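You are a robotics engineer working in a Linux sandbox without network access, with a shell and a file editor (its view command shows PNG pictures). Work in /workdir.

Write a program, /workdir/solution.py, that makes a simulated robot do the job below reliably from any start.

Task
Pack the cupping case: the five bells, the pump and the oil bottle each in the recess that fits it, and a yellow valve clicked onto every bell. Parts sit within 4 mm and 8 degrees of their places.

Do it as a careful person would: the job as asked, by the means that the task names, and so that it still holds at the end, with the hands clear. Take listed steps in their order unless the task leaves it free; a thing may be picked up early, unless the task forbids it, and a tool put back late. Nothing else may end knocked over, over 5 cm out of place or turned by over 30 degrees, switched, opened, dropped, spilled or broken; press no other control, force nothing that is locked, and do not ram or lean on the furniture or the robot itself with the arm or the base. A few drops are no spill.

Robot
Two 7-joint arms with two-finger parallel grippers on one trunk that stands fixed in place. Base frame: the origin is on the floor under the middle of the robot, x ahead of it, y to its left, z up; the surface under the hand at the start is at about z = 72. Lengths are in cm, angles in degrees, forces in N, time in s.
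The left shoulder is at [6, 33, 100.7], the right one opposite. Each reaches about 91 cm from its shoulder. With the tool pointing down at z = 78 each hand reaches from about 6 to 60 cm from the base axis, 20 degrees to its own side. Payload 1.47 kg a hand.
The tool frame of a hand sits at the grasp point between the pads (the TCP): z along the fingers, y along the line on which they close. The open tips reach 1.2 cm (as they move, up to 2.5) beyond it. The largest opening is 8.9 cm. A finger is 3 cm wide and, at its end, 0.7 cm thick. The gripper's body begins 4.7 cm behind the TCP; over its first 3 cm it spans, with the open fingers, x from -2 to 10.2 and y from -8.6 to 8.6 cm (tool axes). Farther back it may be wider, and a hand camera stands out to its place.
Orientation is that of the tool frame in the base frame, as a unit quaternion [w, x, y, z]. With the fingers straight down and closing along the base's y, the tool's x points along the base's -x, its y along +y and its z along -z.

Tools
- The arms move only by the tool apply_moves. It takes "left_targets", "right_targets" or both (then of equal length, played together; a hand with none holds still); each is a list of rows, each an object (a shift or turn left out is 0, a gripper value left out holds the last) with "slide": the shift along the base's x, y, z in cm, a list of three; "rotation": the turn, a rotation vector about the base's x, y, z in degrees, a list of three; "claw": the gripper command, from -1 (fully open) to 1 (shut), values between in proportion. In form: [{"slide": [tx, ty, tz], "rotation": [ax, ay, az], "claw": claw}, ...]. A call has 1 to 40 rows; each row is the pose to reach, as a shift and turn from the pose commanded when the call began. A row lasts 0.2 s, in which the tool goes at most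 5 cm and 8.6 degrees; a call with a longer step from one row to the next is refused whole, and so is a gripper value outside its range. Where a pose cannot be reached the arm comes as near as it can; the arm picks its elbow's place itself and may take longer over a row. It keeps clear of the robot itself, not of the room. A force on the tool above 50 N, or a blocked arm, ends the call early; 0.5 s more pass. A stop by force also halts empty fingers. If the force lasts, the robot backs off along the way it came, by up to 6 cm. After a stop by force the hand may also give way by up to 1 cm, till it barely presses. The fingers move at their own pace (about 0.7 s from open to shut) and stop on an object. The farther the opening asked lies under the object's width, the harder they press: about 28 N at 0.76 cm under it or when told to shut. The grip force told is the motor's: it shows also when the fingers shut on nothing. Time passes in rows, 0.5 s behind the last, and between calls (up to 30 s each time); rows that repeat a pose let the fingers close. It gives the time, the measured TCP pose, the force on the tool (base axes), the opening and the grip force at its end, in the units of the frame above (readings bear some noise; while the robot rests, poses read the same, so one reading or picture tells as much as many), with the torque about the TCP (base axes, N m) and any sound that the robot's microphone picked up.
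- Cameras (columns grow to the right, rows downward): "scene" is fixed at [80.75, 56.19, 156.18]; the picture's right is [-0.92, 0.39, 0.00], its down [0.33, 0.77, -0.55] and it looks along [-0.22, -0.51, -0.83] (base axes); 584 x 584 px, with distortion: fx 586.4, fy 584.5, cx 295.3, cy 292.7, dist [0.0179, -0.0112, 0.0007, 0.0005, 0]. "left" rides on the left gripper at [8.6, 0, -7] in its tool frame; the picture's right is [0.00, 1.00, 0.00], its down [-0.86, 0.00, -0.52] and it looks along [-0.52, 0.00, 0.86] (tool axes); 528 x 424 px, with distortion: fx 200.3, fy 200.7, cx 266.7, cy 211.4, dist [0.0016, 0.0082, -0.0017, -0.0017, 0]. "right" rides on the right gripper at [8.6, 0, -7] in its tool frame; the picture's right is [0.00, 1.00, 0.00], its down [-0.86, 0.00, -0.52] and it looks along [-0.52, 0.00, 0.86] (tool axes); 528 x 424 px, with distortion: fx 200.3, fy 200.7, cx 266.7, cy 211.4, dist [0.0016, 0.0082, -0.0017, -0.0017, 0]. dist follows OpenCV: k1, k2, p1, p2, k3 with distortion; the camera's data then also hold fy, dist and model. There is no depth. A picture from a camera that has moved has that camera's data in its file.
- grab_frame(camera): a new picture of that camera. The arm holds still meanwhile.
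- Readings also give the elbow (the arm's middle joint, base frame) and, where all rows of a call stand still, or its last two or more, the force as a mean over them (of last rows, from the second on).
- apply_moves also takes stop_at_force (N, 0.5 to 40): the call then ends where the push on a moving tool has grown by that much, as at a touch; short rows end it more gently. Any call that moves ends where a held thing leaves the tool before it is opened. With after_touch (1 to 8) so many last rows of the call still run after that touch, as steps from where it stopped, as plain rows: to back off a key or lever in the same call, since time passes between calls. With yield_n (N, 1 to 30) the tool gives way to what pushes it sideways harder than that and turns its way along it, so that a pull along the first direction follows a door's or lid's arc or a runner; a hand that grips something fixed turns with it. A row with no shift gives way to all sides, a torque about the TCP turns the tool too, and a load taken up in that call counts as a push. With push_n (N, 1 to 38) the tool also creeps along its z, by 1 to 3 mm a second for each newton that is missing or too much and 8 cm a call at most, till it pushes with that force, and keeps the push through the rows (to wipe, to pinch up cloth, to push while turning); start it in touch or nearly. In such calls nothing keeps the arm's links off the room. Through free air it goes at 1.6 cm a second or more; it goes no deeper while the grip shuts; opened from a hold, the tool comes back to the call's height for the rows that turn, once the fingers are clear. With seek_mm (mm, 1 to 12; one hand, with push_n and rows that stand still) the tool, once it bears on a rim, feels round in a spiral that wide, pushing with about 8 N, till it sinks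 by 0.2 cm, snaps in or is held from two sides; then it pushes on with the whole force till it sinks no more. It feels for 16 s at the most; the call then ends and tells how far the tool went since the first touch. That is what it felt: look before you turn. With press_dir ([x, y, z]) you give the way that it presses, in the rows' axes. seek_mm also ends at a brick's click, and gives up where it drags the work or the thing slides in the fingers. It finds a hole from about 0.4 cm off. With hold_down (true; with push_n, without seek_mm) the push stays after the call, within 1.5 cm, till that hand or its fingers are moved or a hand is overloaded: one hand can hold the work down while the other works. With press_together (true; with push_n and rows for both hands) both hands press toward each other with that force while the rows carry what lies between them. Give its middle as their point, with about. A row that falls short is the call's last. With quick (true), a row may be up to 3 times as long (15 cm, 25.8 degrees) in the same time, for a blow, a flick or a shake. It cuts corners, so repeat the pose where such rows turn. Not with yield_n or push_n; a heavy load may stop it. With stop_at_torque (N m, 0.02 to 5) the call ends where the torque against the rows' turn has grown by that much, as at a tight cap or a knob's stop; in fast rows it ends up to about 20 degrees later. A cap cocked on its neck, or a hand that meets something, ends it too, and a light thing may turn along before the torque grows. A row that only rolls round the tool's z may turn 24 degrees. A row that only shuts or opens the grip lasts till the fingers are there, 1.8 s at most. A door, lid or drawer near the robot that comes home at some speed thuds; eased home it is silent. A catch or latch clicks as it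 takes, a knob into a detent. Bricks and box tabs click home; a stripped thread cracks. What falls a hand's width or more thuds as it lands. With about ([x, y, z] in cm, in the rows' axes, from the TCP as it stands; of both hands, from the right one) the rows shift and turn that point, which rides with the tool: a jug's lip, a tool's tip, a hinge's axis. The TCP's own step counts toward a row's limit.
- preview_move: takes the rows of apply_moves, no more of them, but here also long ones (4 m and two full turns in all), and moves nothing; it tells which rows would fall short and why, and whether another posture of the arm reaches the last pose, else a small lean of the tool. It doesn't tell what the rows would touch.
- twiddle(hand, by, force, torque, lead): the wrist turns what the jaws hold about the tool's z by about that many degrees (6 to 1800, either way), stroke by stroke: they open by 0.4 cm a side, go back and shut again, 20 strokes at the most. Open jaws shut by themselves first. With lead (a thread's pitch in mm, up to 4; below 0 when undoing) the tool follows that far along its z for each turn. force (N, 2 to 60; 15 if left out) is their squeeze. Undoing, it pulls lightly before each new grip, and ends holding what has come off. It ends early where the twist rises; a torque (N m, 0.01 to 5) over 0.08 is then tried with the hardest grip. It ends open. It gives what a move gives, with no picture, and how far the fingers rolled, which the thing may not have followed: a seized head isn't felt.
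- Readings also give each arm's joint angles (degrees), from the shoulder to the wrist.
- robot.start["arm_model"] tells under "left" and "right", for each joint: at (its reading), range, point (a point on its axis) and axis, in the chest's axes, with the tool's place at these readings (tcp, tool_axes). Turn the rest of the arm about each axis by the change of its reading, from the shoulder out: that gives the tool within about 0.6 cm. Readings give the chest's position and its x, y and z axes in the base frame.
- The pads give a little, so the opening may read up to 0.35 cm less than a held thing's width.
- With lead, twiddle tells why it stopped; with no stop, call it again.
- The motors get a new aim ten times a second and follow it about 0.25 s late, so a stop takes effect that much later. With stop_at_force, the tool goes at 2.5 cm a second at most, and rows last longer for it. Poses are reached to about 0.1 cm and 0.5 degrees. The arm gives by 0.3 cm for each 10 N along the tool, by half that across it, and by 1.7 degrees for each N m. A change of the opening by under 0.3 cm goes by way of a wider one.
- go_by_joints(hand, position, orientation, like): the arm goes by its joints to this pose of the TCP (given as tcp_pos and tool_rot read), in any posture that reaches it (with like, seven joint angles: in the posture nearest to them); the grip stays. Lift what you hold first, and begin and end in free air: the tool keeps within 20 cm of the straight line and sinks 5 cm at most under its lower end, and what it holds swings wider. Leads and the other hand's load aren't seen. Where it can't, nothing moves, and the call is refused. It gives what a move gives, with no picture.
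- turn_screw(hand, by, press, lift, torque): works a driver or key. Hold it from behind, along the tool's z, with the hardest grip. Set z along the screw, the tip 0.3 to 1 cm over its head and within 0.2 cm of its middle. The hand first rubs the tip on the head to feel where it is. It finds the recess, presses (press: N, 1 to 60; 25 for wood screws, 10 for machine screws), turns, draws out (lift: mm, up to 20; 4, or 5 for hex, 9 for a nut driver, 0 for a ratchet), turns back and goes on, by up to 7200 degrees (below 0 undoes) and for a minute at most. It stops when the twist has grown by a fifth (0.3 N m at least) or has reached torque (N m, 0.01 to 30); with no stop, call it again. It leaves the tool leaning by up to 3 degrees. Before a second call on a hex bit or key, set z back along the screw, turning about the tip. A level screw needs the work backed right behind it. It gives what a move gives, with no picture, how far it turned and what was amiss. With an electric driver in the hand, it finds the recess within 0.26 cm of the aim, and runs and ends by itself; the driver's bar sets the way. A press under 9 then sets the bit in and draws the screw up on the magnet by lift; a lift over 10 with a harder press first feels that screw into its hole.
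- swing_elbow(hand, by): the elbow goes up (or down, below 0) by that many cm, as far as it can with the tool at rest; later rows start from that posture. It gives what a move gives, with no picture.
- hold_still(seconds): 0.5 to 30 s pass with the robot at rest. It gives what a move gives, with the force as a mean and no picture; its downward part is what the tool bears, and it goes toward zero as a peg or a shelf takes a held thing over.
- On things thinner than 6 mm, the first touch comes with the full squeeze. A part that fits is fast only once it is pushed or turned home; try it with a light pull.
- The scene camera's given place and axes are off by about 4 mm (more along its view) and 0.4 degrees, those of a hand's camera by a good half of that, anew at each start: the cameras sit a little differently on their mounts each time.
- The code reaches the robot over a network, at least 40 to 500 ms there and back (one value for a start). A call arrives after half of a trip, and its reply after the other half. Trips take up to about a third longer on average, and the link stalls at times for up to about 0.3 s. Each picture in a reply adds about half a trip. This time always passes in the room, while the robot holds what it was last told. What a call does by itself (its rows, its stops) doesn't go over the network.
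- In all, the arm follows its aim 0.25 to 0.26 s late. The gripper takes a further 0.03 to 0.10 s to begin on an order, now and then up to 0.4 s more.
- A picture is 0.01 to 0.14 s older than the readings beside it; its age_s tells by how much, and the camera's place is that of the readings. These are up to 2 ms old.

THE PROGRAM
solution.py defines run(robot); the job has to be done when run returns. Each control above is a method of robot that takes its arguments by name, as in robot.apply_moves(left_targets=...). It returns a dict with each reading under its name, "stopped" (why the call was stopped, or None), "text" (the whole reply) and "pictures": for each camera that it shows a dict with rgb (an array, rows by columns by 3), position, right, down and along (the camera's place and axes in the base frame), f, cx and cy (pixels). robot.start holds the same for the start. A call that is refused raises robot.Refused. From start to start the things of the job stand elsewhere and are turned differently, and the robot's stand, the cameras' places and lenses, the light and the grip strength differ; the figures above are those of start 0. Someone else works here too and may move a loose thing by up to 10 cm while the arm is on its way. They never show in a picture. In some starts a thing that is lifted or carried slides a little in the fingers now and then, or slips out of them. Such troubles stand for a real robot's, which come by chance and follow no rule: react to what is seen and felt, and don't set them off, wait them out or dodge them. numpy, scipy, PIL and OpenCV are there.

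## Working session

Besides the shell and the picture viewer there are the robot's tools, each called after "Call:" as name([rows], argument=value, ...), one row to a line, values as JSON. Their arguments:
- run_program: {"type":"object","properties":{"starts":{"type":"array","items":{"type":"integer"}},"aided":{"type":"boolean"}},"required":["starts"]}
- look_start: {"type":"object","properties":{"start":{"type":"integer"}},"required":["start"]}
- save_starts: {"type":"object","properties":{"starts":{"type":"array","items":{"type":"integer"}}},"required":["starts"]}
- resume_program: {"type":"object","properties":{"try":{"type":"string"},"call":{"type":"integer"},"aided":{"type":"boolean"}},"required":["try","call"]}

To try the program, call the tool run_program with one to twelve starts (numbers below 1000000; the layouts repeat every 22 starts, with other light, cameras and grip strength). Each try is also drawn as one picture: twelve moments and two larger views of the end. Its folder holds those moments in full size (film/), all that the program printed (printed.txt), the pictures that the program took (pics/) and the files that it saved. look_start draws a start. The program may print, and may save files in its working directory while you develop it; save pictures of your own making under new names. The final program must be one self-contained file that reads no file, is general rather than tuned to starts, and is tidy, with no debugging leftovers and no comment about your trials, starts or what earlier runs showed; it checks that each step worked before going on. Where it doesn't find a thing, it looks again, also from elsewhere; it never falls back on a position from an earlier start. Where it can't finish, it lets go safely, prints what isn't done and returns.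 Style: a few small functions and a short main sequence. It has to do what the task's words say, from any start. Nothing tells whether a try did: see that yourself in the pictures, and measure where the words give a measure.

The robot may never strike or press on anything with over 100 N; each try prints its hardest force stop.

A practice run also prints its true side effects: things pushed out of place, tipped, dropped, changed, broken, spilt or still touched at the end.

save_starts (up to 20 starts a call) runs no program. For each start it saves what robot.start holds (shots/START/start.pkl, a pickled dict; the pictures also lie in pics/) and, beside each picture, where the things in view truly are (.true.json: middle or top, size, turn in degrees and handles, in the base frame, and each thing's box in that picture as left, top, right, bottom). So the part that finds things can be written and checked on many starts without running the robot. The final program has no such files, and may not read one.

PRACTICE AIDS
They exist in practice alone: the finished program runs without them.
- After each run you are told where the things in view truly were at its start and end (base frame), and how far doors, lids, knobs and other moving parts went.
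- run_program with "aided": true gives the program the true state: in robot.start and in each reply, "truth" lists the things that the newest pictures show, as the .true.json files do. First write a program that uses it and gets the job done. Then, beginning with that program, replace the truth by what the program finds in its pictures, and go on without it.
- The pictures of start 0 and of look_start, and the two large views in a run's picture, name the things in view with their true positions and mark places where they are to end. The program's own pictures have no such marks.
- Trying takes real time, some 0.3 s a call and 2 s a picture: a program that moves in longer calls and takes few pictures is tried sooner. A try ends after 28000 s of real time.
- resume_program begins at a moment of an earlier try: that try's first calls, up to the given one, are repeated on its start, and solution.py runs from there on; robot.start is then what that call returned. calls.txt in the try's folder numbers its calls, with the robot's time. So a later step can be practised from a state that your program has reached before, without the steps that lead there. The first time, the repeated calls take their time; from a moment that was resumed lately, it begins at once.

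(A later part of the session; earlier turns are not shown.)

```bash
cd /workdir; sed -n 1,560p dev/main.py
```

```text
"""Packs the cupping case.

The hand cameras survey the table, and a model of each part is fitted to its outline in the pictures. Each part is then
carried to its place, by way of a free spot if it has to be stood up or handed over. A last survey checks the result.
A pose is a 4 x 4 matrix in the base frame; lengths are in cm and angles in degrees.
"""
from collections import Counter, namedtuple
from contextlib import suppress
from functools import cache
from types import SimpleNamespace

import cv2
import numpy as np
from scipy import ndimage
from scipy.spatial.transform import Rotation

X, Y, UP = np.eye(3)
DOWNWARD = np.diag([1.0, -1.0, -1.0])
TABLE, BOARD_TOP, CASE_TOP, RECESS_FLOOR = 72.0, 72.9, 75.45, 74.1
SHOULDERS = {"left": np.array([6, 33, 100.7]), "right": np.array([6, -33, 100.7])}
PARKED_JOINTS = [0, -30, 0, 145, 0, 45, 0]
CABINET_FRONT, CABINET_BOTTOM = 21.5, 97.5
OPEN, FINGER_ROOM, PALM_ROW = 8.88, 1.1, 366
MARGINS, MARGIN_COSTS = (0.25, 0.5, 1.25), (1.2, 0.5)
TALLEST, TALLEST_PART, HOVER = 82.5, 79.5, 6
ROUNDS = 7
SEARCH = 0.2 * np.array([(x, y, 0) for x, y in ((0, 0), (0, 1), (0, -1), (1, 0), (-1, 0), (1, 1), (-1, -1), (1, -1), (-1, 1), (0, 2), (0, -2), (2, 0), (-2, 0))])
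RANDOM = np.random.default_rng(0)

# The case seen from its middle. Round recesses: bell width: (x, y, radius). Others: (x, y, half length, half width).
ROUND_RECESSES = {5.8: (4.15, 8.93, 3.0), 5.1: (4.73, -0.5, 2.65), 4.4: (4.75, -9.45, 2.3), 3.7: (-3.0, 9.92, 1.95), 3.0: (-2.21, 2.97, 1.6)}
BOTTLE_RECESS, BARREL_SLOT, HANDLE_SLOT = (-1.81, -10.02, 1.16, 1.45), (-7.2, 0.25, 1.36, 6.9), (-7.2, -7.41, 2.45, 0.76)
CASE_FACE = (0, 0, 10.5, 14)

# Survey poses of the left hand, mirrored for the right: x and y from the case's middle, z, twist, tilt.
SURVEY = [(-22, 26, 93, 0, 25), (3, 26, 91, 0, 35), (6, 4, 90, 0, 35), (-6, 0, 88, 60, 15), (-6, 0, 88, -60, 15), (-24, 2, 92, 0, 25)]

UNSEEN, WOOD, BLUE, RED, GLASS, WHITE, YELLOW, AMBER, GREEN, OTHER = (1 << k for k in range(10))
GROUND = WOOD | BLUE | RED
VALVE_HUE = np.array([0.79, 0.61, 0.08])


class Trouble(Exception):
    """A step did not work out; the table has to be looked over again."""


# Geometry

def turn(axis, degrees):
    return Rotation.from_rotvec(np.multiply.outer(degrees, axis), degrees=True).as_matrix()


def turn_vector(axes):
    return Rotation.from_matrix(axes).as_rotvec(degrees=True)


def pose(place=(0, 0, 0), axes=np.eye(3)):
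    matrix = np.zeros(np.broadcast_shapes(np.shape(place)[:-1], np.shape(axes)[:-2]) + (4, 4))
    matrix[..., :3, :3], matrix[..., :3, 3], matrix[..., 3, 3] = axes, place, 1
    return matrix


def carry(at, points):
    return points @ np.swapaxes(at[..., :3, :3], -1, -2) + at[..., None, :3, 3]


def nudged(at, step):
    return pose(at[:3, 3] + step[:3], turn(step[3:], 1) @ at[:3, :3])


def raised(at, height):
    return pose(UP * height) @ at


def distance(one, other):
    return np.linalg.norm(one[..., :3, 3] - other[..., :3, 3], axis=-1)


def lean(at):
    return np.degrees(np.arccos(at[..., 2, 2].clip(-1, 1)))


def unit(vectors):
    return vectors / np.maximum(np.linalg.norm(vectors, axis=-1, keepdims=True), 1e-9)


def grid(*axes):
    return np.stack(np.meshgrid(*axes, indexing="ij"), -1)


def pointing(heading, tilt):
    """Tool axes with the camera toward heading and the fingers tilted that way from straight down."""
    return turn(UP, heading) @ turn(Y, -tilt) @ DOWNWARD


def lathe(*rings):
    circle = turn(UP, np.arange(7.5, 360, 15)) @ X
    return np.array([radius * circle + z * UP for z, radius in rings])


def block(half_x, half_y, low, high, corner=0.25):
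    return lathe((low, corner), (high, corner)) + np.sign(lathe((0, 1))) * [half_x - corner, half_y - corner, 0]


# The hand's shape, in the tool frame

def tip_depth(opening):
    return np.sqrt(5.5 ** 2 - (opening / 2 - 0.9) ** 2) - 3.0


def fingers(opening, section):
    """Points of both fingers, from a section of (distance out from the pad, distance back from the tip)."""
    return np.array([[(x, side * (opening / 2 + out), tip_depth(opening) - back) for out, back in section for x in np.linspace(-1.5, 1.5, 4)] for side in (-1, 1)])


PAD = [(0, 0), (0.7, 0), (1.3, 0.8), (1.4, 2), (1.5, 3.1), (1.5, 4.2), (0, 1), (0, 2), (0, 3.1), (0, 4.2)]
KNUCKLE = [(0, 4.2), (1.5, 4.2), (2.4, 4.8), (3.2, 5.3), (4.0, 5.8), (4.8, 6.3), (4.2, 7.8), (0, 7.8)]
HOUSING = np.concatenate([
    [(x, y, z) for z, xs in ((-4.2, (-2.2, 0, 2.2)), (-6, (-3.2, 3.2)), (-8, (-3.6, 3.6)), (-11, (-4.2, 4.2)), (-14, (-4.5, 4.5))) for x in xs for y in np.linspace(-5.4, 5.4, 8)],
    [(x, y, z) for x, z in ((-4.8, -7.5), (-6.3, -7.5), (-6.3, -9.5), (-6.3, -12), (7, -6.8), (8.6, -5.8), (10.3, -5.7), (11.3, -7), (12, -8.6)) for y in np.linspace(-2.5, 2.5, 5)],
    lathe((-21, 8))[0] - 3.5 * X,
])


@cache
def hand_points(width):
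    """The hand around a part of this width, from the approach till the fingers are shut on it."""
    return np.concatenate([*fingers(min(width + FINGER_ROOM, OPEN), PAD + KNUCKLE[2:]), *fingers(width, [(0.5, 0)]), HOUSING])


# The parts

def tipped(*angles, rolls=(0,), step=20):
    return [heading @ turn(Y, angle) @ turn(UP, roll) for angle in angles for roll in rolls for heading in turn(UP, np.arange(0, 360, step))]


class Kind:
    """A kind of part, about its middle and with z along its axis.

    pieces: convex rings of points with their colours; rests: the ways it can lie; stops: the ways to set it down for a new grasp;
    spin: the turn about z that leaves it the same;
    closings: (axis along which the fingers can close, width there, step of the approach angle); band: the stretch of z to hold it by.
    """

    def __init__(self, name, pieces, rests, stops, spin, closings, band):
        self.name, self.pieces, self.rests, self.stops, self.width = name, pieces, np.array(rests), stops, closings[0][1]
        self.points = np.concatenate([rings.reshape(-1, 3) for _, rings in pieces])
        self.spins = pose(axes=turn(UP, np.arange(0, 360, spin)))
        options = [self.grasps_about(axis, width, angle, band) for axis, width, step in closings for angle in range(0, 360, step)]
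        self.grasps, self.grasp_costs, self.grasp_widths = map(np.array, zip(*options))

    def grasps_about(self, axis, width, angle, band):
        """Tool poses of one orientation, each with a cost for how little of the part the pads would hold."""
        across = np.cross(axis, UP) if abs(axis[2]) < 0.5 else X
        axes = np.c_[across, axis, np.cross(across, axis)] @ turn(Y, angle)
        line = np.linspace(*band, 15)[:, None] * UP
        middle = line.mean(0) if abs(axis[2]) < 0.5 else np.zeros(3)
        offsets = grid(np.linspace(-1.2, 1.2, 7), [0], tip_depth(width) - np.arange(0, 2.8, 0.22)).reshape(-1, 3)
        tools = pose(middle - offsets @ axes.T, axes)
        x, _, z = np.moveaxis(carry(np.linalg.inv(tools), line), -1, 0)
        held = (np.minimum(1.5 - abs(x), 2 - abs(tip_depth(width) - 2 - z)) / 0.7).clip(0, 1).mean(1) * (np.ptp(band) if abs(axis[2]) < 0.5 else 0.5)
        clear = carry(np.linalg.inv(tools), self.points)[..., 2].min(1) > -4
        return tools, np.where((held > 0.25) & clear, 1.2 / np.maximum(held, 0.25), np.inf), width


def bell(width):
    wall = width / 2 - 0.1
    dome = [(z, 0.5 + (wall - 0.5) * share) for z, share in ((-2.75, 1), (0.3, 1), (0.75, 0.93), (1.42, 0.75), (1.93, 0.42), (2.2, 0))]
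    pieces = [(GLASS | WHITE, lathe(*dome)), (GLASS | WHITE, lathe((-3.17, width / 2), (-2.75, width / 2))), (WHITE, lathe((2.24, 0.53), (3.15, 0.5)))]
    ends = [(UP, 6.4, 360), (-UP, 6.4, 360)] * (width < 3.5)
    return Kind(f"{width} cm bell", pieces, [np.eye(3), *tipped(14, step=90), *tipped(91, 111)], [np.eye(3), *tipped(91, step=45)], 15, [(Y, width - 0.1, 5), *ends], (-2.7, 0.2))


BELLS = {width: bell(width) for width in ROUND_RECESSES}
VALVE = Kind("valve", [(YELLOW, lathe((-1.25, 0.9), (0.22, 0.91), (0.45, 0.7))), (YELLOW, lathe((0.45, 0.19), (1.2, 0.24)))],
             [np.eye(3), *tipped(90, 126, step=30)], [np.eye(3), *tipped(90, step=45)], 15, [(Y, 1.9, 5), (UP, 2.5, 360), (-UP, 2.5, 360)], (-1.25, 0.25))
BOTTLE = Kind("oil bottle", [(AMBER | WHITE | OTHER, block(1.3, 1.0, -3.2, 1.7)), (GREEN, lathe((1.85, 0.79), (3.25, 0.79)))],
              [*tipped(0, step=30)[:6], *tipped(90, rolls=(0, 90), step=15)], [*tipped(0, step=45)[:4], *tipped(90, rolls=(0, 90), step=45)], 180, [(Y, 2.1, 5), (X, 2.7, 5), (UP, 6.5, 15), (-UP, 6.5, 15)], (-2.8, 1.6))
PUMP = Kind("pump", [(WHITE, lathe((-4.97, 1.26), (5.0, 1.26))), (RED, lathe((-7.5, 1.15), (-4.97, 1.22))), (RED, block(2.27, 1.1, 6.33, 7.45))],
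            tipped(90, rolls=(90,), step=8), tipped(90, rolls=(90,), step=45), 180, [(turn(UP, roll) @ X, 2.5, 10) for roll in (0, -9, 9, -18, 18)], (-2.5, 2.5))

SEATS = {BELLS[width]: pose([x, y, RECESS_FLOOR + 3.2 - CASE_TOP]) for width, (x, y, _) in ROUND_RECESSES.items()}
SEATS[PUMP] = pose([BARREL_SLOT[0], -0.5, RECESS_FLOOR + 1.25 - CASE_TOP], turn(X, 90))
SEATS[BOTTLE] = pose([*BOTTLE_RECESS[:2], RECESS_FLOOR + 3.25 - CASE_TOP], turn(UP, 90))
VALVE_SEAT = pose(3.4 * UP)
CAPPED = {kind: SimpleNamespace(pieces=kind.pieces[:2] + [(colours, carry(VALVE_SEAT, rings)) for colours, rings in VALVE.pieces]) for kind in BELLS.values()}
SHADED_VALVE = SimpleNamespace(pieces=[(YELLOW | AMBER, rings) for _, rings in VALVE.pieces])
DROPS = {PUMP: 0.7}  # The fingers cannot enter its slot, so it falls the last bit.


def misfit(kind, at, goal):
    """How far a part is from its goal: across, in height and in angle."""
    offset = at[:3, 3] - goal[:3, 3]
    if len(kind.spins) > 2:
        return np.hypot(*offset[:2]), offset[2], np.degrees(np.arccos(min(1, at[:3, 2] @ goal[:3, 2])))
    return np.hypot(*offset[:2]), offset[2], np.linalg.norm(turn_vector((goal @ kind.spins)[:, :3, :3] @ at[:3, :3].T), axis=1).min()


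# Pictures

def colour_gains(pictures):
    """Gains that take the camera's colour cast out, judged by the wood and the board."""
    pixels = np.concatenate([picture["rgb"][:240:3, ::3].reshape(-1, 3) for picture in pictures]) + 1.0
    red, blue = np.log(pixels[:, ::2] / pixels[:, 1:2]).T
    wood, board = pixels[(red > 0) & (red < 0.45) & (blue < -0.12) & (blue > -0.7)], pixels[(blue - red > 0.1) & (blue > 0)]
    if min(len(wood), len(board)) < 50:
        return np.ones(3)
    return np.sqrt([190, 155, 110] / np.median(wood, 0) * [96, 110, 130] / np.median(board, 0))


def label_colours(rgb):
    log = np.log(cv2.GaussianBlur(rgb, (0, 0), 0.7) + 4)
    red, blue, light = log[..., 0] - log[..., 1], log[..., 2] - log[..., 1], log.max(2)
    rules = {
        UNSEEN: light < 2.5,
        GREEN: (red < 0) & (blue < -0.07) & (red + blue < -0.17),
        RED: (red > 0.42) & (blue > -0.3),
        YELLOW: (red > 0.1) & (red < 0.42) & (blue < -0.85),
        AMBER: red > 0.28,
        BLUE: (red < -0.03) & (blue > 0.095),
        GLASS: (red < -0.03) & (red > -0.25),
        WHITE: (abs(red) < 0.1) & (abs(blue) < 0.14),
        WOOD: (red > 0.08) & (abs(blue + 1.6 * red) < 0.22),
    }
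    return np.select(list(rules.values()), list(rules), OTHER).astype(np.uint16)


def hull_of(pixels):
    return cv2.convexHull(pixels.clip(-2000, 2000).round().astype(np.int32))


class View:
    """An undistorted, colour-labelled picture of a hand camera, with the hand itself masked out."""

    def __init__(self, picture, gains, mount, ground=None):
        self.hand, self.ground = picture["hand"], ground
        self.lens = np.array([[picture["f"], 0, picture["cx"]], [0, picture["fy"], picture["cy"]], [0, 0, 1]])
        maps = cv2.initUndistortRectifyMap(self.lens, np.array(picture["dist"]), None, self.lens, picture["rgb"].shape[1::-1], cv2.CV_32FC1)
        balanced = picture["rgb"] * np.where(picture["rgb"].min(2, keepdims=True) > 235, gains.mean(), gains)
        self.rgb = cv2.remap(balanced.astype(np.float32), *maps, cv2.INTER_CUBIC).clip(0)
        self.nominal = pose(picture["position"], np.array([picture[axis] for axis in ("right", "down", "along")]).T)
        self.mount(mount)
        hand = np.zeros(self.rgb.shape[:2], np.uint8)
        for piece in (*fingers(picture["opening"], PAD), *fingers(picture["opening"], KNUCKLE)):
            cv2.fillConvexPoly(hand, hull_of(self.project(carry(picture["tool"], piece))), 1)
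        self.labels = label_colours(self.rgb)
        self.labels[(cv2.dilate(hand, np.ones((17, 17))) > 0) & (self.rgb.max(2) < 75)] = UNSEEN
        self.labels[PALM_ROW:] = self.labels[0] = self.labels[:, [0, -1]] = UNSEEN

    def mount(self, error):
        at = self.nominal @ nudged(pose(), error)
        self.place, self.axes = at[:3, 3], at[:3, :3]

    def project(self, points):
        rays = (points - self.place) @ (self.axes @ self.lens.T)
        return rays[..., :2] / np.maximum(rays[..., 2:], 0.01)

    def label_at(self, pixels):
        rows, columns = self.labels.shape
        return self.labels[(pixels[..., 1] + 0.5).clip(0, rows - 1).astype(int), (pixels[..., 0] + 0.5).clip(0, columns - 1).astype(int)]

    def behind_case(self, points):
        entries = points + (self.place - points) * (CASE_TOP - points[:, 2:]) / (self.place[2] - points[:, 2:])
        return (points[:, 2] < CASE_TOP - 0.25) & (height_at(self.ground, entries) > CASE_TOP - 0.1)

    def shows(self, at):
        return self.label_at(self.project(at[:3, 3])) != UNSEEN and (at[:3, 3] - self.place) @ self.axes[:, 2] > 5


def labels_at(views, points):
    return np.array([view.label_at(view.project(points)) for view in views])


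def share(labels, colours):
    """Of the views that see a point, the share that see it in one of these colours."""
    return ((labels & colours) > 0).sum(0) / ((labels != UNSEEN).sum(0) + 0.3)


def nearest(views, at, count=5):
    return sorted((view for view in views if view.shows(at)), key=lambda view: np.linalg.norm(view.place - at[:3, 3]))[:count]


# Fitting outlines to edges

Edges = namedtuple("Edges", "points rates offsets found seen")


def find_edges(view, points, normals, reach, colours=None):
    """Looks up to reach px along each normal for the border of these colours, or else of the case's bright red top.

    offsets tell how far out it lies (px), rates how many px that changes for each cm the point moves along x, y and z.
    """
    def beside(mask, outward):
        return ndimage.convolve1d((mask > 0) * 1.0, ([0] * 8 + [0.2] * 5)[::-1 if outward else 1], 1, mode="nearest")

    pixels, steps, each = view.project(points), np.arange(-reach - 3, reach + 3.1, 0.5), np.arange(len(points))
    probes = (pixels[:, None] + steps[:, None] * normals[:, None]).astype(np.float32)
    labels = view.label_at(probes)
    slope = 2 * ndimage.gaussian_filter1d(cv2.remap(view.rgb, probes[..., 0], probes[..., 1], cv2.INTER_LINEAR), 1.5, 1, 1, mode="nearest")
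    if colours is None:
        strength = (slope[..., 1] - slope[..., 0]) * (beside(labels & RED, False) > 0.7) * (beside(labels & (GLASS | YELLOW), True) < 0.5)
    else:
        shading = 0.85 * (slope @ VALVE_HUE)[..., None] * VALVE_HUE * (colours == YELLOW)
        strength = np.linalg.norm(slope - shading, axis=2) * (beside(labels & colours, False) - beside(labels & colours, True))
    strength = strength.clip(0) * ~ndimage.maximum_filter1d(labels == UNSEEN, 9, 1)
    best = (strength * np.exp(-(steps / reach) ** 2))[:, 6:-6].argmax(1) + 6
    before, peak, after = (strength[each, best + k] for k in (-1, 0, 1))
    offsets = steps[best] + (0.25 * (after - before) / np.maximum(2 * peak - before - after, 1e-6)).clip(-0.5, 0.5)
    rates = np.stack([((view.project(points + 0.01 * axis) - pixels) * normals).sum(1) * 100 for axis in np.eye(3)], 1)
    seen = (labels[:, abs(steps) < 2.1] != UNSEEN).all(1) & ((colours != RED) | (labels[:, -1] & (WOOD | BLUE | WHITE) > 0))
    if colours:
        seen &= ~view.behind_case(points)
    return Edges(points, rates, offsets, seen & (peak > 3), seen)


def outline(view, points):
    """Evenly spread points on a convex piece's outline in a view, with their outward normals."""
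    pixels = view.project(points)
    corners = cv2.convexHull(pixels.astype(np.float32), returnPoints=False)[:, 0]
    corners = np.r_[corners, corners[0]]
    sides = np.diff(pixels[corners], axis=0)
    way = np.r_[0, np.linalg.norm(sides, axis=1).cumsum()]
    marks = np.linspace(0, way[-1], int(np.clip(way[-1] / 3, 8, 70)), endpoint=False)
    normals = unit(sides[np.searchsorted(way, marks, "right") - 1][:, ::-1] * [1, -1])
    return np.stack([np.interp(marks, way, column) for column in points[corners].T], 1), normals


def outlines(view, kind, at):
    """Each piece's outline, less what lies within another piece that is in front of it or of the same colour."""
    eye = (view.place - at[:3, 3]) @ at[:3, 2]
    pieces = [(colours, rings[:, 0, 2], *outline(view, carry(at, rings.reshape(-1, 3)))) for colours, rings in kind.pieces]
    for colours, levels, points, normals in pieces:
        free = np.ones(len(points), bool)
        for other_colours, other_levels, others, sides in pieces:
            in_front = eye > levels.max() if other_levels.mean() > levels.mean() else eye < levels.min()
            if others is not points and (in_front or other_colours == colours):
                free &= (view.project(points) @ sides.T - (view.project(others) * sides).sum(1)).max(1) > 0
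        if free.any():
            yield colours, points[free], normals[free]


def joined(edges):
    return Edges(*map(np.concatenate, zip(*edges)))


def part_edges(view, kind, at, reach):
    pixels = max(2, round(reach * view.lens[0, 0] / max(5, (at[:3, 3] - view.place) @ view.axes[:, 2])))
    return joined(find_edges(view, points, normals, pixels, colours) for colours, points, normals in outlines(view, kind, at))


def levers(edges, pivot):
    """How the found edges' offsets change with a shift and a turn about the pivot."""
    return np.c_[edges.rates, np.radians(np.cross(edges.points - pivot, edges.rates))][edges.found]


def robust_step(rows, offsets, scale, prior, pull):
    """The step that best explains the offsets, outliers aside, against a prior that draws it toward pull."""
    step = np.zeros(len(pull))
    for spread in (4 * scale, 2 * scale, scale, scale):
        weighted = rows.T / (1 + ((offsets - rows @ step) / spread) ** 2)
        step = np.linalg.solve(weighted @ rows + prior, weighted @ offsets + prior @ pull)
    return step


def fit(views, kind, start, spread, frame=np.eye(3)):
    """Moves a part from start, which is trusted to spread (cm, then degrees, along frame's axes), onto its edges."""
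    axes = np.kron(np.eye(2), frame)
    at, moved, prior = start, np.zeros(6), 4 * axes / np.square(spread) @ axes.T
    for reach in (0.6, 0.4, 0.25, 0.15, 0.15):
        edges = joined(part_edges(view, kind, at, reach) for view in views)
        step = robust_step(levers(edges, at[:3, 3]), edges.offsets[edges.found], 4 * reach, prior, -moved)
        at, moved = nudged(at, step), moved + step
    return at


def support(views, kind, at):
    """The share of the part's visible outline that lies on an edge of its colours."""
    edges = joined(part_edges(view, kind, at, 0.25) for view in views)
    close = abs(edges.offsets) < np.maximum(1, 0.1 * np.linalg.norm(edges.rates, axis=1))
    return (edges.found & close).sum() / (edges.seen.sum() + 10)


@cache
def case_outline():
    """Points along the edges of the case's red top, each with its direction away from the red."""
    ring = lathe((0, 1))[0]
    marks = [([x, y, 0] + radius * way, -way) for x, y, radius in ROUND_RECESSES.values() for way in ring]
    for (x, y, *half), sense in ((BOTTLE_RECESS, -1), (BARREL_SLOT, -1), (HANDLE_SLOT, -1), (CASE_FACE, 1)):
        for way, along in ((X, Y), (Y, X), (-X, Y), (-Y, X)):
            marks += [([x, y, 0] + (way + t * along) * [*half, 0], sense * way) for t in np.linspace(-0.8, 0.8, 3 + int(2 * along[:2] @ half))]
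    return np.array(marks).transpose(1, 0, 2)


def case_edges(view, case, reach):
    points, outward = carry(case, case_outline()[0]), case_outline()[1] @ case[:3, :3].T
    along = view.project(points + 0.01 * np.cross(UP, outward)) - view.project(points)
    return find_edges(view, points, unit(along[:, ::-1] * [-1, 1]), reach)


def fit_case(views, case, mounts, play=0.35):
    """Fits the case's pose, and within play the cameras' errors on their mounts, to the case's edges."""
    prior, errors = np.diag(1 / np.r_[1, 1, 1e-4, 1e-3, 1e-3, 3, [play] * 12] ** 2), np.zeros((2, 6))
    for reach in (7, 5, 4, 3, 2, 2):
        rows, offsets = [], []
        for view in views:
            edges = case_edges(view, case, reach)
            own = (-levers(edges, view.place).reshape(-1, 2, 3) @ view.axes).reshape(-1, 6)
            rows.append(np.hstack([levers(edges, case[:3, 3])] + [own * (hand == view.hand) for hand in mounts]))
            offsets += list(edges.offsets[edges.found])
        step = robust_step(np.vstack(rows), np.array(offsets), reach / 5, prior, -np.r_[np.zeros(6), errors.ravel()])
        case, errors = nudged(case, step[:6]), errors + step[6:].reshape(2, 6)
        fitted = {hand: mounts[hand] + error for hand, error in zip(mounts, errors)}
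        for view in views:
            view.mount(fitted[view.hand])
    return case, fitted, (np.abs(offsets) < 0.7).sum()


# Height maps of the table

CELL, CORNER = 0.25, np.array([20.0, -70.0])
PLAN = grid(np.arange(CORNER[0], 110, CELL), np.arange(CORNER[1], 70, CELL), [0.0])[:, :, 0]


def height_at(heights, points):
    cells = ((points[..., :2] - CORNER) / CELL + 0.5).astype(np.int32)
    return heights[cells[..., 0].clip(0, len(heights) - 1), cells[..., 1].clip(0, heights.shape[1] - 1)]


def draw(heights, points, height):
    cv2.fillConvexPoly(heights, hull_of((points.reshape(-1, 3)[:, 1::-1] - CORNER[::-1]) / CELL), float(height))


def disc(radius):
    return cv2.getStructuringElement(cv2.MORPH_ELLIPSE, (2 * round(radius / CELL) + 1,) * 2)


def rectangle_of(views, colour, height):
    """The pose and half sizes of the rectangle around the largest patch of a colour; its long side is along y."""
    mask = share(labels_at(views, PLAN + height * UP), colour) > 0.5
    patches, count = ndimage.label(cv2.morphologyEx(mask.astype(np.uint8), cv2.MORPH_OPEN, disc(0.25)))
    if not count:
        raise Trouble("the case and its board are not in sight")
    middle, size, angle = cv2.minAreaRect(np.argwhere(patches == np.bincount(patches[patches > 0]).argmax()).astype(np.int32))
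    heading = (angle + 90 * (size[0] > size[1]) + 90) % 180 - 90
    return pose([*(CORNER + np.array(middle) * CELL), height], turn(UP, heading)), np.sort(size) * CELL / 2


def ground_heights(views, case):
    heights = np.full(PLAN.shape[:2], TABLE, np.float32)
    board, half = rectangle_of(views, BLUE, BOARD_TOP)
    draw(heights, carry(board, block(*half + 0.4, 0, 0)), BOARD_TOP)
    draw(heights, carry(case, block(10.9, 14.4, 0, 0)), CASE_TOP)
    for x, y, radius in ROUND_RECESSES.values():
        draw(heights, carry(case, lathe((0, radius - CELL)) + [x, y, 0]), RECESS_FLOOR)
    for x, y, *half in (BOTTLE_RECESS, BARREL_SLOT, HANDLE_SLOT):
        draw(heights, carry(case, block(*np.array(half) - CELL, 0, 0) + [x, y, 0]), RECESS_FLOOR)
    return heights


def cloth_heights(points, labels, ground):
    """The heights of things beside the board that are neither wood nor as small as a part."""
    filled = (share(labels, OTHER | GREEN | YELLOW | BLUE) > 0.55) & (share(labels, WOOD) < 0.2) & (height_at(ground, points) == TABLE)
    tops, heights = (filled * points[..., 2]).max(2), np.zeros_like(ground)
    cells = ((points[:, :, 0, :2] - CORNER) / CELL + 0.5).astype(int).clip(0, np.array(ground.shape) - 1)
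    heights[cells[..., 0], cells[..., 1]] = tops
    return cv2.morphologyEx(cv2.dilate(heights, np.ones((3, 3))), cv2.MORPH_OPEN, disc(2.25))


# Finding the parts

class Part:
    def __init__(self, kind, at, views, handicap=0.0):
        self.kind, self.at, self.views = kind, at, views
        self.score = support(views, kind, at) - handicap


def peaks(points, score, blur, apart, count):
    score = ndimage.gaussian_filter(score, blur / 0.5, mode="constant")
    points, score = points[score > 0.18], score[score > 0.18]
    while score.any() and count:
        top = points[score.argmax()]
        score, count = score * (np.linalg.norm(points - top, axis=1) > apart), count - 1
        yield top


def guesses(views, kind, seed, anchor):
    """The standing poses and a few that cover most of the part's colours, with anchor (a place on its axis) near seed."""
    shifts = grid((-0.3, 0.3), (-0.3, 0.3), np.linspace(-3, 3, 7) if kind is PUMP else (-0.5, 0, 0.5)).reshape(-1, 3) - anchor * UP
    poses, score = pose(seed, kind.rests)[:, None] @ pose(shifts), 0
    for colours, rings in kind.pieces:
        middle = rings.mean((0, 1))
        labels = labels_at(views, carry(poses, np.concatenate([middle + (rings[:, ::4].reshape(-1, 3) - middle) * scale for scale in (0.45, 0.85)])))
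        score += (share(labels, colours) - share(labels, GROUND & ~colours)).mean(-1) * np.ptp(rings, axis=(0, 1)).prod() ** 0.3
    best = np.argsort(-score.max(1))[:None if kind is VALVE else 3 if kind in (BOTTLE, PUMP) else 1]
    standing = np.flatnonzero(kind.rests[:, 2, 2] == 1)
    return [poses[k, score[k].argmax()] for k in {*standing, *best}]


def interpretations(views, kind, start, floor):
    """A part fitted freely from start, and one fitted as resting on the floor in the way that start does."""
    def gap(at):
        points = carry(at, kind.points)
        return (points[:, 2] - height_at(floor, points)).min()

    def doubt(at):
        """A valve's outline tells little of a lean, and on level ground it cannot keep one."""
        level = np.ptp(height_at(floor, carry(at, kind.points))) == 0
        return 0.2 * (kind is VALVE and level and abs(lean(kind.rests) - lean(at)).min() > 3)

    free = fit(views, kind, start, [1, 1, 1, 15, 15, 15])
    resting = pose(free[:3, 3], start[:3, :3])
    resting = fit(views, kind, raised(resting, -gap(resting)), [1, 1, 0.02, 0.3, 0.3, 20])
    sunk = max(0, -gap(free) - 0.15)
    return [Part(kind, free, views, 0.07 + 0.5 * sunk + doubt(free)), Part(kind, resting, views, 0.14 * (kind is PUMP) + doubt(resting))]


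def seated(views, kind, goal):
    """A part fitted close to its goal; a bell may have its valve on."""
    spread = [0.2, 0.2, 0.3 if kind is VALVE and len(views) > 1 else 0.03, 1, 1, 2]
    shapes = [kind, CAPPED[kind]] if kind in CAPPED else [kind]
    part = max((Part(shape, fit(views, shape, goal, spread), views) for shape in shapes), key=lambda part: part.score)
    part.kind = kind
    return part


def distinct(candidates):
    """The best candidates that do not overlap, no more of a kind than there are."""
    parts = []
    for part in sorted(candidates, key=lambda part: -part.score):
        apart = all(distance(part.at, other.at) > (0.75 * min(part.kind.width, other.kind.width)) + 0.3 * abs(part.kind.width - other.kind.width) for other in parts)
        if part.score > 0.33 and apart and sum(other.kind is part.kind for other in parts) < (len(BELLS) if part.kind is VALVE else 1):
            parts.append(part)
    return parts


class Table:
    """What a survey shows: the case, the ground, the cloths and the parts."""

    def __init__(self, views, case):
        self.case, self.ground = case, ground_heights(views, case)
        self.floor = cv2.erode(self.ground, disc(0.25))
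        for view in views:
            view.ground = self.ground
        points = grid(np.arange(26, case[0, 3] + 31, 0.5), case[1, 3] + np.arange(-52, 52, 0.5), TABLE + np.arange(0.25, 10.5, 0.5))
        labels = labels_at(views, points)
        self.cloth = cloth_heights(points, labels, self.ground)
        solid = (share(labels, GROUND) < 0.3) & (height_at(self.cloth, points) == 0) & (points[..., 2] > height_at(self.floor, points))
        candidates = [seated(near, kind, case @ seat) for kind, seat in SEATS.items() if (near := nearest(views, case @ seat))]
        for kinds, colour, anchor, *size in ((BELLS.values(), GLASS, -0.5, 0.8, 4, 8), ([VALVE], YELLOW, -0.4, 0.4, 1.8, 12), ([BOTTLE], GREEN, 2.5, 0.3, 2, 3), ([BOTTLE], AMBER, -0.7, 0.6, 3, 2), ([PUMP], WHITE, -0.3, 0.7, 4, 4)):
            for seed in peaks(points, share(labels, colour) * solid, *size):
                near = nearest(views, pose(seed))
                for kind in kinds if len(near) > 1 else ():
                    for start in guesses(near, kind, seed, anchor):
                        candidates += interpretations(near, kind, start, self.floor)
        necks = [part.at @ VALVE_SEAT for part in distinct(candidates) if part.kind in BELLS.values()]
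        self.parts = distinct(candidates + [seated(near, VALVE, neck) for neck in necks if (near := nearest(views, neck))])

    def heights(self, without=None):
        tops = np.zeros_like(self.ground)
        rings = [carry(part.at, piece) for part in self.parts if part is not without for _, piece in part.kind.pieces]
```

```bash
cd /workdir; sed -n 560,1100p dev/main.py
```

```text
        rings = [carry(part.at, piece) for part in self.parts if part is not without for _, piece in part.kind.pieces]
        for section in sorted((piece[k:k + 2] for piece in rings for k in range(len(piece) - 1)), key=lambda section: section[..., 2].max()):
            draw(tops, section, section[..., 2].max())
        return np.maximum(self.ground, tops)

    def airspace(self):
        return cv2.dilate(np.maximum(self.heights(), self.cloth), disc(2.5))

    def surroundings(self, part):
        """Height maps of all but this part, grown by each of the margins, and of the cloths."""
        heights = self.heights(part)
        return np.dstack([cv2.dilate(heights, disc(margin)) + 0.6 * margin for margin in MARGINS] + [self.cloth])

    def free_spot(self, part):
        """A flat, roomy place on the table that both hands reach."""
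        heights = np.maximum(self.heights(part), self.cloth)
        level = ndimage.distance_transform_edt(cv2.morphologyEx(heights, cv2.MORPH_GRADIENT, disc(0.25)) == 0) * CELL
        room = ndimage.distance_transform_edt(heights < BOARD_TOP + 0.1) * CELL
        score = level.clip(0, 4.5) + 0.6 * room.clip(0, 11) - 0.15 * np.linalg.norm(PLAN - 45 * X, axis=2)
        best = np.unravel_index(np.where(PLAN[..., 0] > self.case[0, 3] - 29, score, -np.inf).argmax(), score.shape)
        return PLAN[best] + heights[best] * UP

    def part_at(self, kind, goal):
        for part in self.parts:
            across, height, angle = misfit(kind, part.at, goal)
            if part.kind is kind and across < 0.3 and abs(height) < 0.27 and angle < 6:
                return part

    def goal(self, job):
        """The pose that a job's part is to end in; None for a valve whose bell is not packed yet."""
        if job.kind is not VALVE:
            return self.case @ SEATS[job.kind]
        bell = self.part_at(job.bell, self.case @ SEATS[job.bell])
        return bell and pose(bell.at[:3, 3]) @ VALVE_SEAT

    def is_done(self, job):
        return self.goal(job) is not None and self.part_at(job.kind, self.goal(job)) is not None

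    def loose(self, kind):
        """The parts of a kind, less the valves that are on a bell."""
        mounted = [self.part_at(VALVE, part.at @ VALVE_SEAT) for part in self.parts if part.kind in BELLS.values()]
        return [part for part in self.parts if part.kind is kind and part not in mounted]

    def stranded(self):
        """The loose parts so far back that the packed bells could put them out of reach."""
        places = {part: (part.at - self.case)[:2, 3] for kind in (*SEATS, VALVE) for part in self.loose(kind)}
        return [part for part, (x, y) in places.items() if (x > 11 and abs(y) < 18) or (part.kind is VALVE and x > 4 and abs(y) < 25)]

    def follow(self, view, arm, job):
        """Corrects the poses of the case and of a job's bell from a close view."""
        bell = job.bell and self.part_at(job.bell, self.case @ SEATS[job.bell])
        case, _, agreeing = fit_case([view], self.case, dict.fromkeys(SHOULDERS, arm.mount), 0.001)
        if agreeing < 40 or distance(case, self.case) > 0.8:
            raise Trouble("the case has moved")
        self.case = case
        if bell:
            bell.at = seated([view], job.bell, case @ SEATS[job.bell]).at
        if self.goal(job) is None:
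            raise Trouble(f"the {job.bell.name} has moved")


Job = namedtuple("Job", "name kind bell")
JOBS = [Job(f"{kind.name} into its recess", kind, None) for kind in SEATS] + [Job(f"valve onto the {kind.name}", VALVE, kind) for kind in BELLS.values()]


# The arms

def bearing(hand, tools):
    return np.degrees(np.arctan2(tools[..., 1, 3] - SHOULDERS[hand][1], tools[..., 0, 3] - SHOULDERS[hand][0]))


def twist_of(hand, tools):
    """The tool's heading, counted from the line out from the shoulder."""
    heading = np.degrees(np.arctan2(tools[..., 1, 0] + tools[..., 0, 1], tools[..., 0, 0] - tools[..., 1, 1]))
    return (heading - bearing(hand, tools) + 180) % 360 - 180


def route(hand, start, end, pace):
    """Poses from start to end, eased and at most pace cm apart, in which the wrist never twists through its back."""
    ends = np.array([start, end])
    headings = bearing(hand, ends) + twist_of(hand, ends)
    first, last = np.c_[ends[:, :3, 3], turn_vector(ends[:, :3, :3] @ DOWNWARD @ turn(UP, -headings)), headings]
    change = last - first
    length = max(np.linalg.norm(change[:3]) / pace, (np.linalg.norm(change[3:6]) + abs(change[6])) / 7)
    shares = np.r_[0, np.convolve(np.ones(int(length) + 1), np.ones(3)).cumsum()]
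    steps = first + shares[:, None] / shares[-1] * change
    return pose(steps[:, :3], turn(steps[:, 3:6], 1) @ turn(UP, steps[:, 6]) @ DOWNWARD)


def reach_of(hand, tools):
    """How far the arm is stretched from shoulder to wrist."""
    wrist = tools[..., :3, 3] - 24.7 * tools[..., :3, 2] - SHOULDERS[hand]
    return np.hypot(wrist[..., 2], np.hypot(wrist[..., 0], wrist[..., 1]) - 7.6)


def within_reach(hand, tool, limit):
    return pose(unit(SHOULDERS[hand] - tool[:3, 3]) * [1, 1, 0] * max(0, reach_of(hand, tool) - limit)) @ tool


def headroom(points, case):
    """How far these points may rise before they near the cabinet that hangs behind the case."""
    return (CABINET_BOTTOM + 1.5 * (case[0, 3] + CABINET_FRONT - points[..., 0]).clip(0) - points[..., 2]).min(-1)


def drawn_back(tool, height):
    """The tool raised by about this height without the fingers sweeping sideways."""
    closing = tool[:3, 1]
    return pose(height * (UP - closing[2] * closing)) @ tool


class Arm:
    def __init__(self, robot, hand):
        self.robot, self.hand, self.side, self.reading = robot, hand, np.sign(SHOULDERS[hand][1]), robot.start
        self.home, self.gains, self.mount = pose([40, 40 * self.side, 100], pointing(0, 10)), np.ones(3), np.zeros(6)

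    @property
    def tool(self):
        return pose(self.reading[f"{self.hand}_tcp_pos"], Rotation.from_quat(np.roll(self.reading[f"{self.hand}_tool_rot"], -1)).as_matrix())

    @property
    def opening(self):
        return self.reading[f"{self.hand}_width"]

    def holds(self):
        return self.opening > 0.4 and self.reading[f"{self.hand}_finger_force"] > 5

    def touches(self):
        return bool(self.reading["stopped"]) or np.linalg.norm(self.reading[f"{self.hand}_ft_force"]) > 4

    def rows(self, start, path):
        shifts, turns = path[:, :3, 3] - start[:3, 3], turn_vector(path[:, :3, :3] @ start[:3, :3].T)
        return {f"{self.hand}_targets": [{"slide": shift.tolist(), "rotation": vector.tolist()} for shift, vector in zip(shifts, turns)]}

    def play(self, path, **options):
        start = self.tool
        for part in np.array_split(path, -(-len(path) // 24)):
            self.reading, start = self.robot.apply_moves(**self.rows(start, part), **options), part[-1]
            if self.reading["stopped"]:
                return

    def glide(self, target, pace=2.5, **options):
        self.play(route(self.hand, self.tool, target, pace)[1:], **options)

    def creep(self, target, tolerance=0.17):
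        """Goes slowly to a pose and makes up for what it misses it by. Tells whether the way was free."""
        aim = target
        for _ in range(4):
            self.glide(aim, 0.45, stop_at_force=5)
            if self.touches() or distance(self.tool, target) < tolerance:
                break
            aim = pose(0.3 * (self.tool - target)[:3, 3]) @ target
        return not self.touches()

    def travel(self, target, case, airspace=None, load=np.zeros((0, 3))):
        """Goes to a pose, or to the nearest above it, high enough to clear the table's things."""
        path = route(self.hand, self.tool, target, 3)
        points = carry(path, np.r_[hand_points(round(self.opening, 1)), load])
        needed = ((TALLEST if airspace is None else height_at(airspace, points)) + 1.2 - points[..., 2]).max(1)
        lifts = np.maximum(needed, np.minimum(TALLEST_PART + 1.2 - points[..., 2].min(1), headroom(points, case))).clip(0)
        steps = np.arange(len(path))
        path[:, 2, 3] += (lifts - 1.5 * (abs(steps - steps[:, None]) - 1).clip(0)).max(1)
        path = np.array([within_reach(self.hand, tool, 63) for tool in path])
        if distance(self.tool, path[0]) > 0.5:
            self.glide(path[0])
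        if not self.reading["stopped"]:
            self.play(path[1:])
        if self.reading["stopped"] or distance(self.tool, path[-1]) > 3:
            raise Trouble(self.reading["stopped"] or f"the {self.hand} hand fell short")

    def can_reach(self, stations):
        ends = [self.tool, *stations]
        path = np.concatenate([route(self.hand, start, end, 3)[::-8][::-1] for start, end in zip(ends, ends[1:])])
        return f"{self.hand} hand would fall short" not in self.robot.preview_move(**self.rows(self.tool, path[-40:]))

    def grip(self, opening):
        self.reading = self.robot.apply_moves(**{f"{self.hand}_targets": [{"claw": float(np.clip(1 - 2 * opening / OPEN, -1, 1))}]})

    def unwind(self):
        """Takes the parked pose in the posture that leaves the wrist the most room."""
        if distance(self.tool, self.home) > 3 or abs(np.subtract(self.reading[f"{self.hand}_joint angles"], PARKED_JOINTS)).max() > 45:
            self.glide(raised(self.tool, max(0, 98 - self.tool[2, 3])))
            orientation = np.roll(Rotation.from_matrix(self.home[:3, :3]).as_quat(), 1)
            self.reading = self.robot.go_by_joints(hand=self.hand, position=self.home[:3, 3].tolist(), orientation=orientation.tolist(), like=PARKED_JOINTS)

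    def park(self, case):
        if distance(self.tool, self.home) > 3:
            self.travel(self.home, case)
        self.unwind()

    def photograph(self):
        return dict(self.robot.grab_frame(camera=self.hand)["pictures"][self.hand], hand=self.hand, tool=self.tool, opening=self.opening)

    def look(self, table):
        return View(self.photograph(), self.gains, self.mount, table.ground)


# Looking the table over

def glance(arms):
    """The rough pose of the case, from high above the table's near edge."""
    for arm in arms:
        for heading in (0, 35 * arm.side):
            arm.glide(pose([46, 10 * arm.side, 97], pointing(heading, 45)))
            picture = arm.photograph()
            with suppress(Trouble):
                case, half = rectangle_of([View(picture, colour_gains([picture]), arm.mount)], RED, CASE_TOP)
                if half.prod() > 80:
                    arm.park(case)
                    return case
        arm.glide(arm.home)
    raise Trouble("the case is not in sight")


def survey(arms, case, jitter):
    """Looks the table over with both hands; jitter moves the viewpoints about."""
    views = []
    for arm in arms:
        pictures = []
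        for x, y, z, twist, tilt in SURVEY + jitter * RANDOM.uniform(-1, 1, (len(SURVEY), 5)) * [3, 4, 1.5, 20, 5]:
            place = pose([case[0, 3] + x, case[1, 3] + arm.side * y, z])
            arm.travel(within_reach(arm.hand, pose(place[:3, 3], pointing(bearing(arm.hand, place) + twist, tilt)), 59), case)
            pictures.append(arm.photograph())
        arm.park(case)
        arm.gains = colour_gains(pictures)
        views += [View(picture, arm.gains, np.zeros(6)) for picture in pictures]
    rough, mounts = rectangle_of(views, RED, CASE_TOP)[0], {arm.hand: np.zeros(6) for arm in arms}
    case = max((fit_case(views, start, mounts, 0.001) for start in (case, rough, rough @ pose(axes=turn(UP, 180)))), key=lambda found: found[2])[0]
    case, mounts, _ = fit_case(views, case, mounts)
    for arm in arms:
        arm.mount = mounts[arm.hand]
    return Table(views, case)


# Choosing a grasp

class Move(namedtuple("Move", "arm width grasp start end job")):
    """A part's way from start to end in one grasp; without a job, it ends at a free spot."""

    def is_feasible(self):
        pick, place = self.start @ self.grasp, self.end @ self.grasp
        return self.arm.can_reach([drawn_back(pick, HOVER), pick, drawn_back(pick, HOVER), raised(place, HOVER), place])


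def strain(hand, tools):
    """How awkward these tool poses are for an arm; infinite where it cannot take them."""
    tilt, roll = np.degrees(np.arctan2(tools[..., 2, 0], -tools[..., 2, 2])), np.degrees(np.arcsin(tools[..., 2, 1].clip(-1, 1)))
    twist, reach = twist_of(hand, tools), reach_of(hand, tools)
    cost = ((tilt - 20) / 40) ** 2 + (roll / 12) ** 2 + (twist / 120) ** 2 + ((abs(reach - 43) - 14).clip(0) / 4) ** 2
    return np.where((tilt > -41) & (tilt < 71) & (abs(roll) < 27) & (abs(twist) < 140) & (abs(reach - 42) < 21.5), cost, np.inf)


def crowding(tools, width, surroundings, case):
    """How near the hand comes to other things in these poses; infinite where it would touch something hard."""
    points = carry(tools.astype(np.float32), hand_points(width).astype(np.float32))
    depths = (height_at(surroundings, points) - points[..., 2:]).clip(0, 2)
    cost = (depths[..., 1:3].max(1) / 0.3).clip(0, 1) @ MARGIN_COSTS + 0.04 * depths[..., 3].sum(1)
    return np.where(depths[..., 0].any(1) | (headroom(points, case) < 4), np.inf, cost)


def holding_costs(arms, kind, at, surroundings, case):
    """For each arm and grasp, the least cost of holding a part at this pose, and the part's spin that gives it."""
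    tools = (at @ kind.spins)[:, None, None] @ kind.grasps
    costs = np.array([strain(arm.hand, tools) for arm in arms]) + kind.grasp_costs / 2
    for width in np.unique(kind.grasp_widths):
        usable = np.argwhere(np.isfinite(costs).any(0) & (kind.grasp_widths == width)[:, None])
        for batch in np.array_split(usable, len(usable) // 1000 + 1):
            costs[(slice(None), *batch.T)] += crowding(tools[tuple(batch.T)], width, surroundings, case)
    return costs.min(1), costs.argmin(1)


def options(arms, table, part, job, staged, skew):
    """The first moves toward the case, each with the cost of the whole way, by a free spot if staged.

    With a skew, the fingers close that many degrees off the part's own heading, and turn it as they do.
    """
    kind, surroundings = part.kind, table.surroundings(part)
    goal = table.goal(job) if job else table.case @ SEATS.get(kind, SEATS[BELLS[5.1]] @ VALVE_SEAT)
    poses = [nudged(part.at, np.r_[0, 0, 0, skew * UP]), raised(goal, DROPS.get(kind, 0))]
    if staged:
        spot = table.free_spot(part)
        poses += [pose(spot - (kind.points @ axes[2]).min() * UP, axes) for axes in kind.stops]
    costs, spins = zip(*(holding_costs(arms, kind, at, surroundings, table.case) for at in poses))
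    steps = np.array([[(one + other).min() + 3 for other in costs] for one in costs])
    remaining = np.where(np.arange(len(poses)) == 1, 0, np.inf)
    for _ in range(3):
        remaining[1:] = np.minimum(remaining, (steps + remaining).min(1))[1:]
    totals = costs[0] + np.array(costs) + remaining[:, None, None, None]
    for target, side, angle in np.argwhere(np.isfinite(totals).any(3)):
        grasp = side, angle, totals[target, side, angle].argmin()
        start, end = (poses[k] @ kind.spins[spins[k][grasp]] for k in (0, target))
        if job or target > 1:
            yield totals[target][grasp], Move(arms[side], kind.grasp_widths[angle], kind.grasps[grasp[1:]], start, end, job if target == 1 else None)


def plan(arms, table, part, job, daring):
    """The best first move that an arm can really make, or None; daring lets chance have a say."""
    for staged, skew in [(False, 0)] + [(True, skew) for skew in (0, 10, -10, 20, -20)]:
        ranked = sorted(options(arms, table, part, job, staged, skew), key=lambda option: option[0] + daring * RANDOM.random())
        for cost, move in ranked[:25]:
            if (staged or cost < 6 + daring) and move.is_feasible():
                return move


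# Moving a part

def reconsider(part, at, views, floor):
    """Updates a part that is thought to be at this pose from views, the first of which is fresh."""
    others = [found for start in guesses(views, part.kind, at[:3, 3], 0) for found in interpretations(views, part.kind, start, floor)]
    best = max(interpretations(views, part.kind, at, floor) + others, key=lambda found: found.score - 0.03 * (found in others))
    part.at, part.views = fit(views[:1], part.kind, best.at, [0.2, 0.2, 0.05, 1.5, 1.5, 1.5]), views
    if support(views[:1], part.kind, part.at) < 0.25:
        raise Trouble(f"the {part.kind.name} is not where it was")


def reach_for(arms, table, part, job, daring):
    """Brings a hand over the part, and plans anew as long as the closer view changes the part's pose."""
    for _ in range(4):
        move = plan(arms, table, part, job, daring)
        if move is None:
            return None
        for arm in arms:
            if arm is not move.arm:
                arm.park(table.case)
        move.arm.travel(drawn_back(move.start @ move.grasp, HOVER), table.case, table.airspace())
        before = part.at
        reconsider(part, before, [move.arm.look(table), *part.views[:4]], table.floor)
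        change = part.at @ np.linalg.inv(before)
        move = move._replace(start=change @ move.start)
        if distance(part.at, before) < 0.4 and np.linalg.norm(turn_vector(change[:3, :3])) < 7 and move.is_feasible():
            return move
    raise Trouble(f"the {part.kind.name} is hard to make out")


def pick_up(move, kind):
    """Grips the part and lifts it; returns its pose in the hand."""
    arm, pick = move.arm, move.start @ move.grasp
    arm.grip(move.width + FINGER_ROOM)
    above = carry(move.start, kind.points)[:, 2].max() + 0.6 - carry(pick, hand_points(move.width))[:, 2].min()
    if not (arm.creep(drawn_back(pick, above)) and arm.creep(pick)):
        raise Trouble(f"something is in the way to the {kind.name}")
    arm.grip(move.width - 1.2)
    if not arm.holds() or abs(arm.opening - move.width + 0.05) > 0.3:
        raise Trouble(f"the fingers did not close on the {kind.name}")
    held = np.linalg.inv(arm.tool) @ move.start
    held[1, 3] = 0
    arm.glide(raised(arm.tool, 3), 1)
    return held


def in_hand(view, kind, tool, held):
    """The part's pose in the hand as a view shows it, allowing for it to have slid."""
    across = unit(np.cross(tool[:3, 1], UP))
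    frame = np.c_[across, tool[:3, 1], np.cross(across, tool[:3, 1])]
    shapes, swing, handicap = ([VALVE, SHADED_VALVE], 1.5, 0.2) if kind is VALVE else ([kind], 12, 0.08)
    fits = [Part(shape, fit([view], shape, tool @ held, [0.1, 0.03, 0.1, 1, 1.5, 1], frame), [view]) for shape in shapes]
    for ahead, up in ((0, 0), (0, -0.6), (0, -1.2), (0, 0.6), (0.6, 0), (-0.6, 0)):
        start = pose(ahead * across + up * UP) @ tool @ held
        slid = fit([view], kind, start, [0.4 if ahead else 0.12, 0.03, 0.12 if ahead else 0.6, 1, swing, 1], frame)
        fits.append(Part(kind, slid, [view], handicap + 0.1 * abs(ahead)))
    best = max(fits, key=lambda part: part.score)
    if best.score < 0.22:
        raise Trouble(f"the {kind.name} does not lie in the hand as it should")
    return np.linalg.inv(tool) @ best.at


def bring(move, table, kind, held):
    """Carries the part over its place, looks at both, and returns the tool pose that puts it there."""
    arm, place, load = move.arm, move.end @ move.grasp, carry(held, kind.points)
    arm.travel(pose(HOVER * UP - 3 * unit(place[:3, 0] * [1, 1, 0])) @ place, table.case, table.airspace(), load)
    if not arm.holds():
        raise Trouble(f"the {kind.name} slipped out of the fingers")
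    view, end = arm.look(table), move.end
    if move.job:
        before = table.goal(move.job)
        table.follow(view, arm, move.job)
        end = raised(table.goal(move.job) @ np.linalg.inv(before) @ end, -DROPS.get(kind, 0))
    place = end @ np.linalg.inv(in_hand(view, kind, arm.tool, held))
    arm.travel(raised(place, 3), table.case, table.airspace(), load)
    return place


def press(arm, force, depth):
    """Pushes straight down till this force is met, depth further down at the most; returns whether something clicked."""
    arm.glide(raised(arm.tool, -depth - force / 8), 0.2, stop_at_force=force)
    return "snap" in arm.reading["text"]


def insert(arm, kind, place):
    """Lowers the held part into its seat; if it meets a rim, it is lifted and tried a little to the side."""
    def height():
        return arm.tool[2, 3] - place[2, 3]

    entry = 1.0 if kind is VALVE else CASE_TOP - RECESS_FLOOR
    for shift in SEARCH:
        aim = pose(shift) @ place
        if arm.creep(raised(aim, entry + 0.3), 0.09):
            arm.creep(raised(aim, entry - 0.2), 0.12)
        clicked = press(arm, 3, height())
        if height() > 0.4 and kind not in (PUMP, VALVE):
            press(arm, 9, height())
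        if height() < (0.75 if kind is VALVE else 0.9):
            break
        arm.glide(raised(arm.tool, 0.5), 0.45)
    else:
        raise Trouble(f"the {kind.name} does not go in")
    if kind is VALVE and not (clicked or press(arm, 15, height()) or press(arm, 25, height())):
        raise Trouble("the valve did not click")


def level_pump(arms, table):
    """Presses on both ends of the pump's handle, which could otherwise stay wedged askew in its slot."""
    top = table.case @ pose([*HANDLE_SLOT[:2], 1 + tip_depth(2.6)])
    arm, tool = min(((arm, top @ pose(axes=pointing(heading, 0))) for arm in arms for heading in (90, -90)), key=lambda way: strain(way[0].hand, way[1]))
    arm.travel(raised(tool, HOVER), table.case, table.airspace())
    arm.grip(2.6)
    arm.creep(raised(tool, 1.5))
    press(arm, 10, 1.5)
    level = arm.tool[2, 3] < tool[2, 3] + 0.35
    let_go(arm)
    arm.park(table.case)
    if not level:
        raise Trouble("the pump's handle stands proud")


def let_go(arm):
    arm.grip(arm.opening + FINGER_ROOM * arm.holds())
    arm.glide(drawn_back(arm.tool, HOVER), 1.5)
    arm.grip(OPEN)


def transfer(move, table, part):
    """Carries out one move and checks by eye where the part has come to lie."""
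    arm, kind = move.arm, part.kind
    try:
        held = pick_up(move, kind)
        table.parts.remove(part)
        place = bring(move, table, kind, held)
        if move.job:
            insert(arm, kind, place)
        elif arm.creep(raised(place, 0.5)):
            press(arm, 3, 0.5)
    except Trouble:
        if arm.holds() and distance(arm.tool, move.start @ move.grasp) > 1:
            arm.travel(drawn_back(move.start @ move.grasp, HOVER), table.case)
            arm.creep(move.start @ move.grasp)
        raise
    finally:
        let_go(arm)
    table.parts.append(part)
    if move.job:
        placed = seated([arm.look(table)], kind, table.goal(move.job))
        part.at, part.views = placed.at, placed.views
        if placed.score < 0.3 or not table.is_done(move.job):
            raise Trouble(f"the {kind.name} is not in its place")
    else:
        reconsider(part, move.end, [arm.look(table)], table.floor)
    arm.park(table.case)


def work_on(arms, table, job, daring):
    """Does one job, if a part for it is in sight and there is a way."""
    for part in sorted(table.loose(job.kind), key=lambda part: -part.at[2, 2]):
        for _ in range(4):
            move = reach_for(arms, table, part, job, daring)
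            if move is None:
                break
            transfer(move, table, part)
            if move.job:
                if job.kind is PUMP:
                    level_pump(arms, table)
                return


def fetch_forward(arms, table, daring):
    """Sets the parts that lie behind the case down in front of it."""
    for part in table.stranded():
        if move := reach_for(arms, table, part, None, daring):
            transfer(move, table, part)


def run(robot):
    arms, case, left, setbacks = [Arm(robot, hand) for hand in SHOULDERS], None, JOBS, Counter()
    for arm in arms:
        arm.unwind()
    for attempt in range(ROUNDS + 1):
        job = None
        try:
            case = glance(arms) if case is None else case
            table = survey(arms, case, attempt > 0)
            case, left = table.case, [job for job in JOBS if not table.is_done(job)]
            if not left or attempt == ROUNDS:
                break
            if left[0].kind in BELLS.values() and setbacks[None] < 4:
                fetch_forward(arms, table, setbacks[None])
            for job in sorted(left, key=lambda job: setbacks[job] // 2):
                if table.goal(job) is not None:
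                    work_on(arms, table, job, setbacks[job])
        except (Trouble, robot.Refused) as trouble:
            print(f"Looking again: {trouble}.")
            setbacks[job] += 1
        for arm in arms:
            with suppress(Trouble, robot.Refused):
                arm.park(case)
    print("Not done: " + "; ".join(job.name for job in left) if left else "The case is packed.")
```

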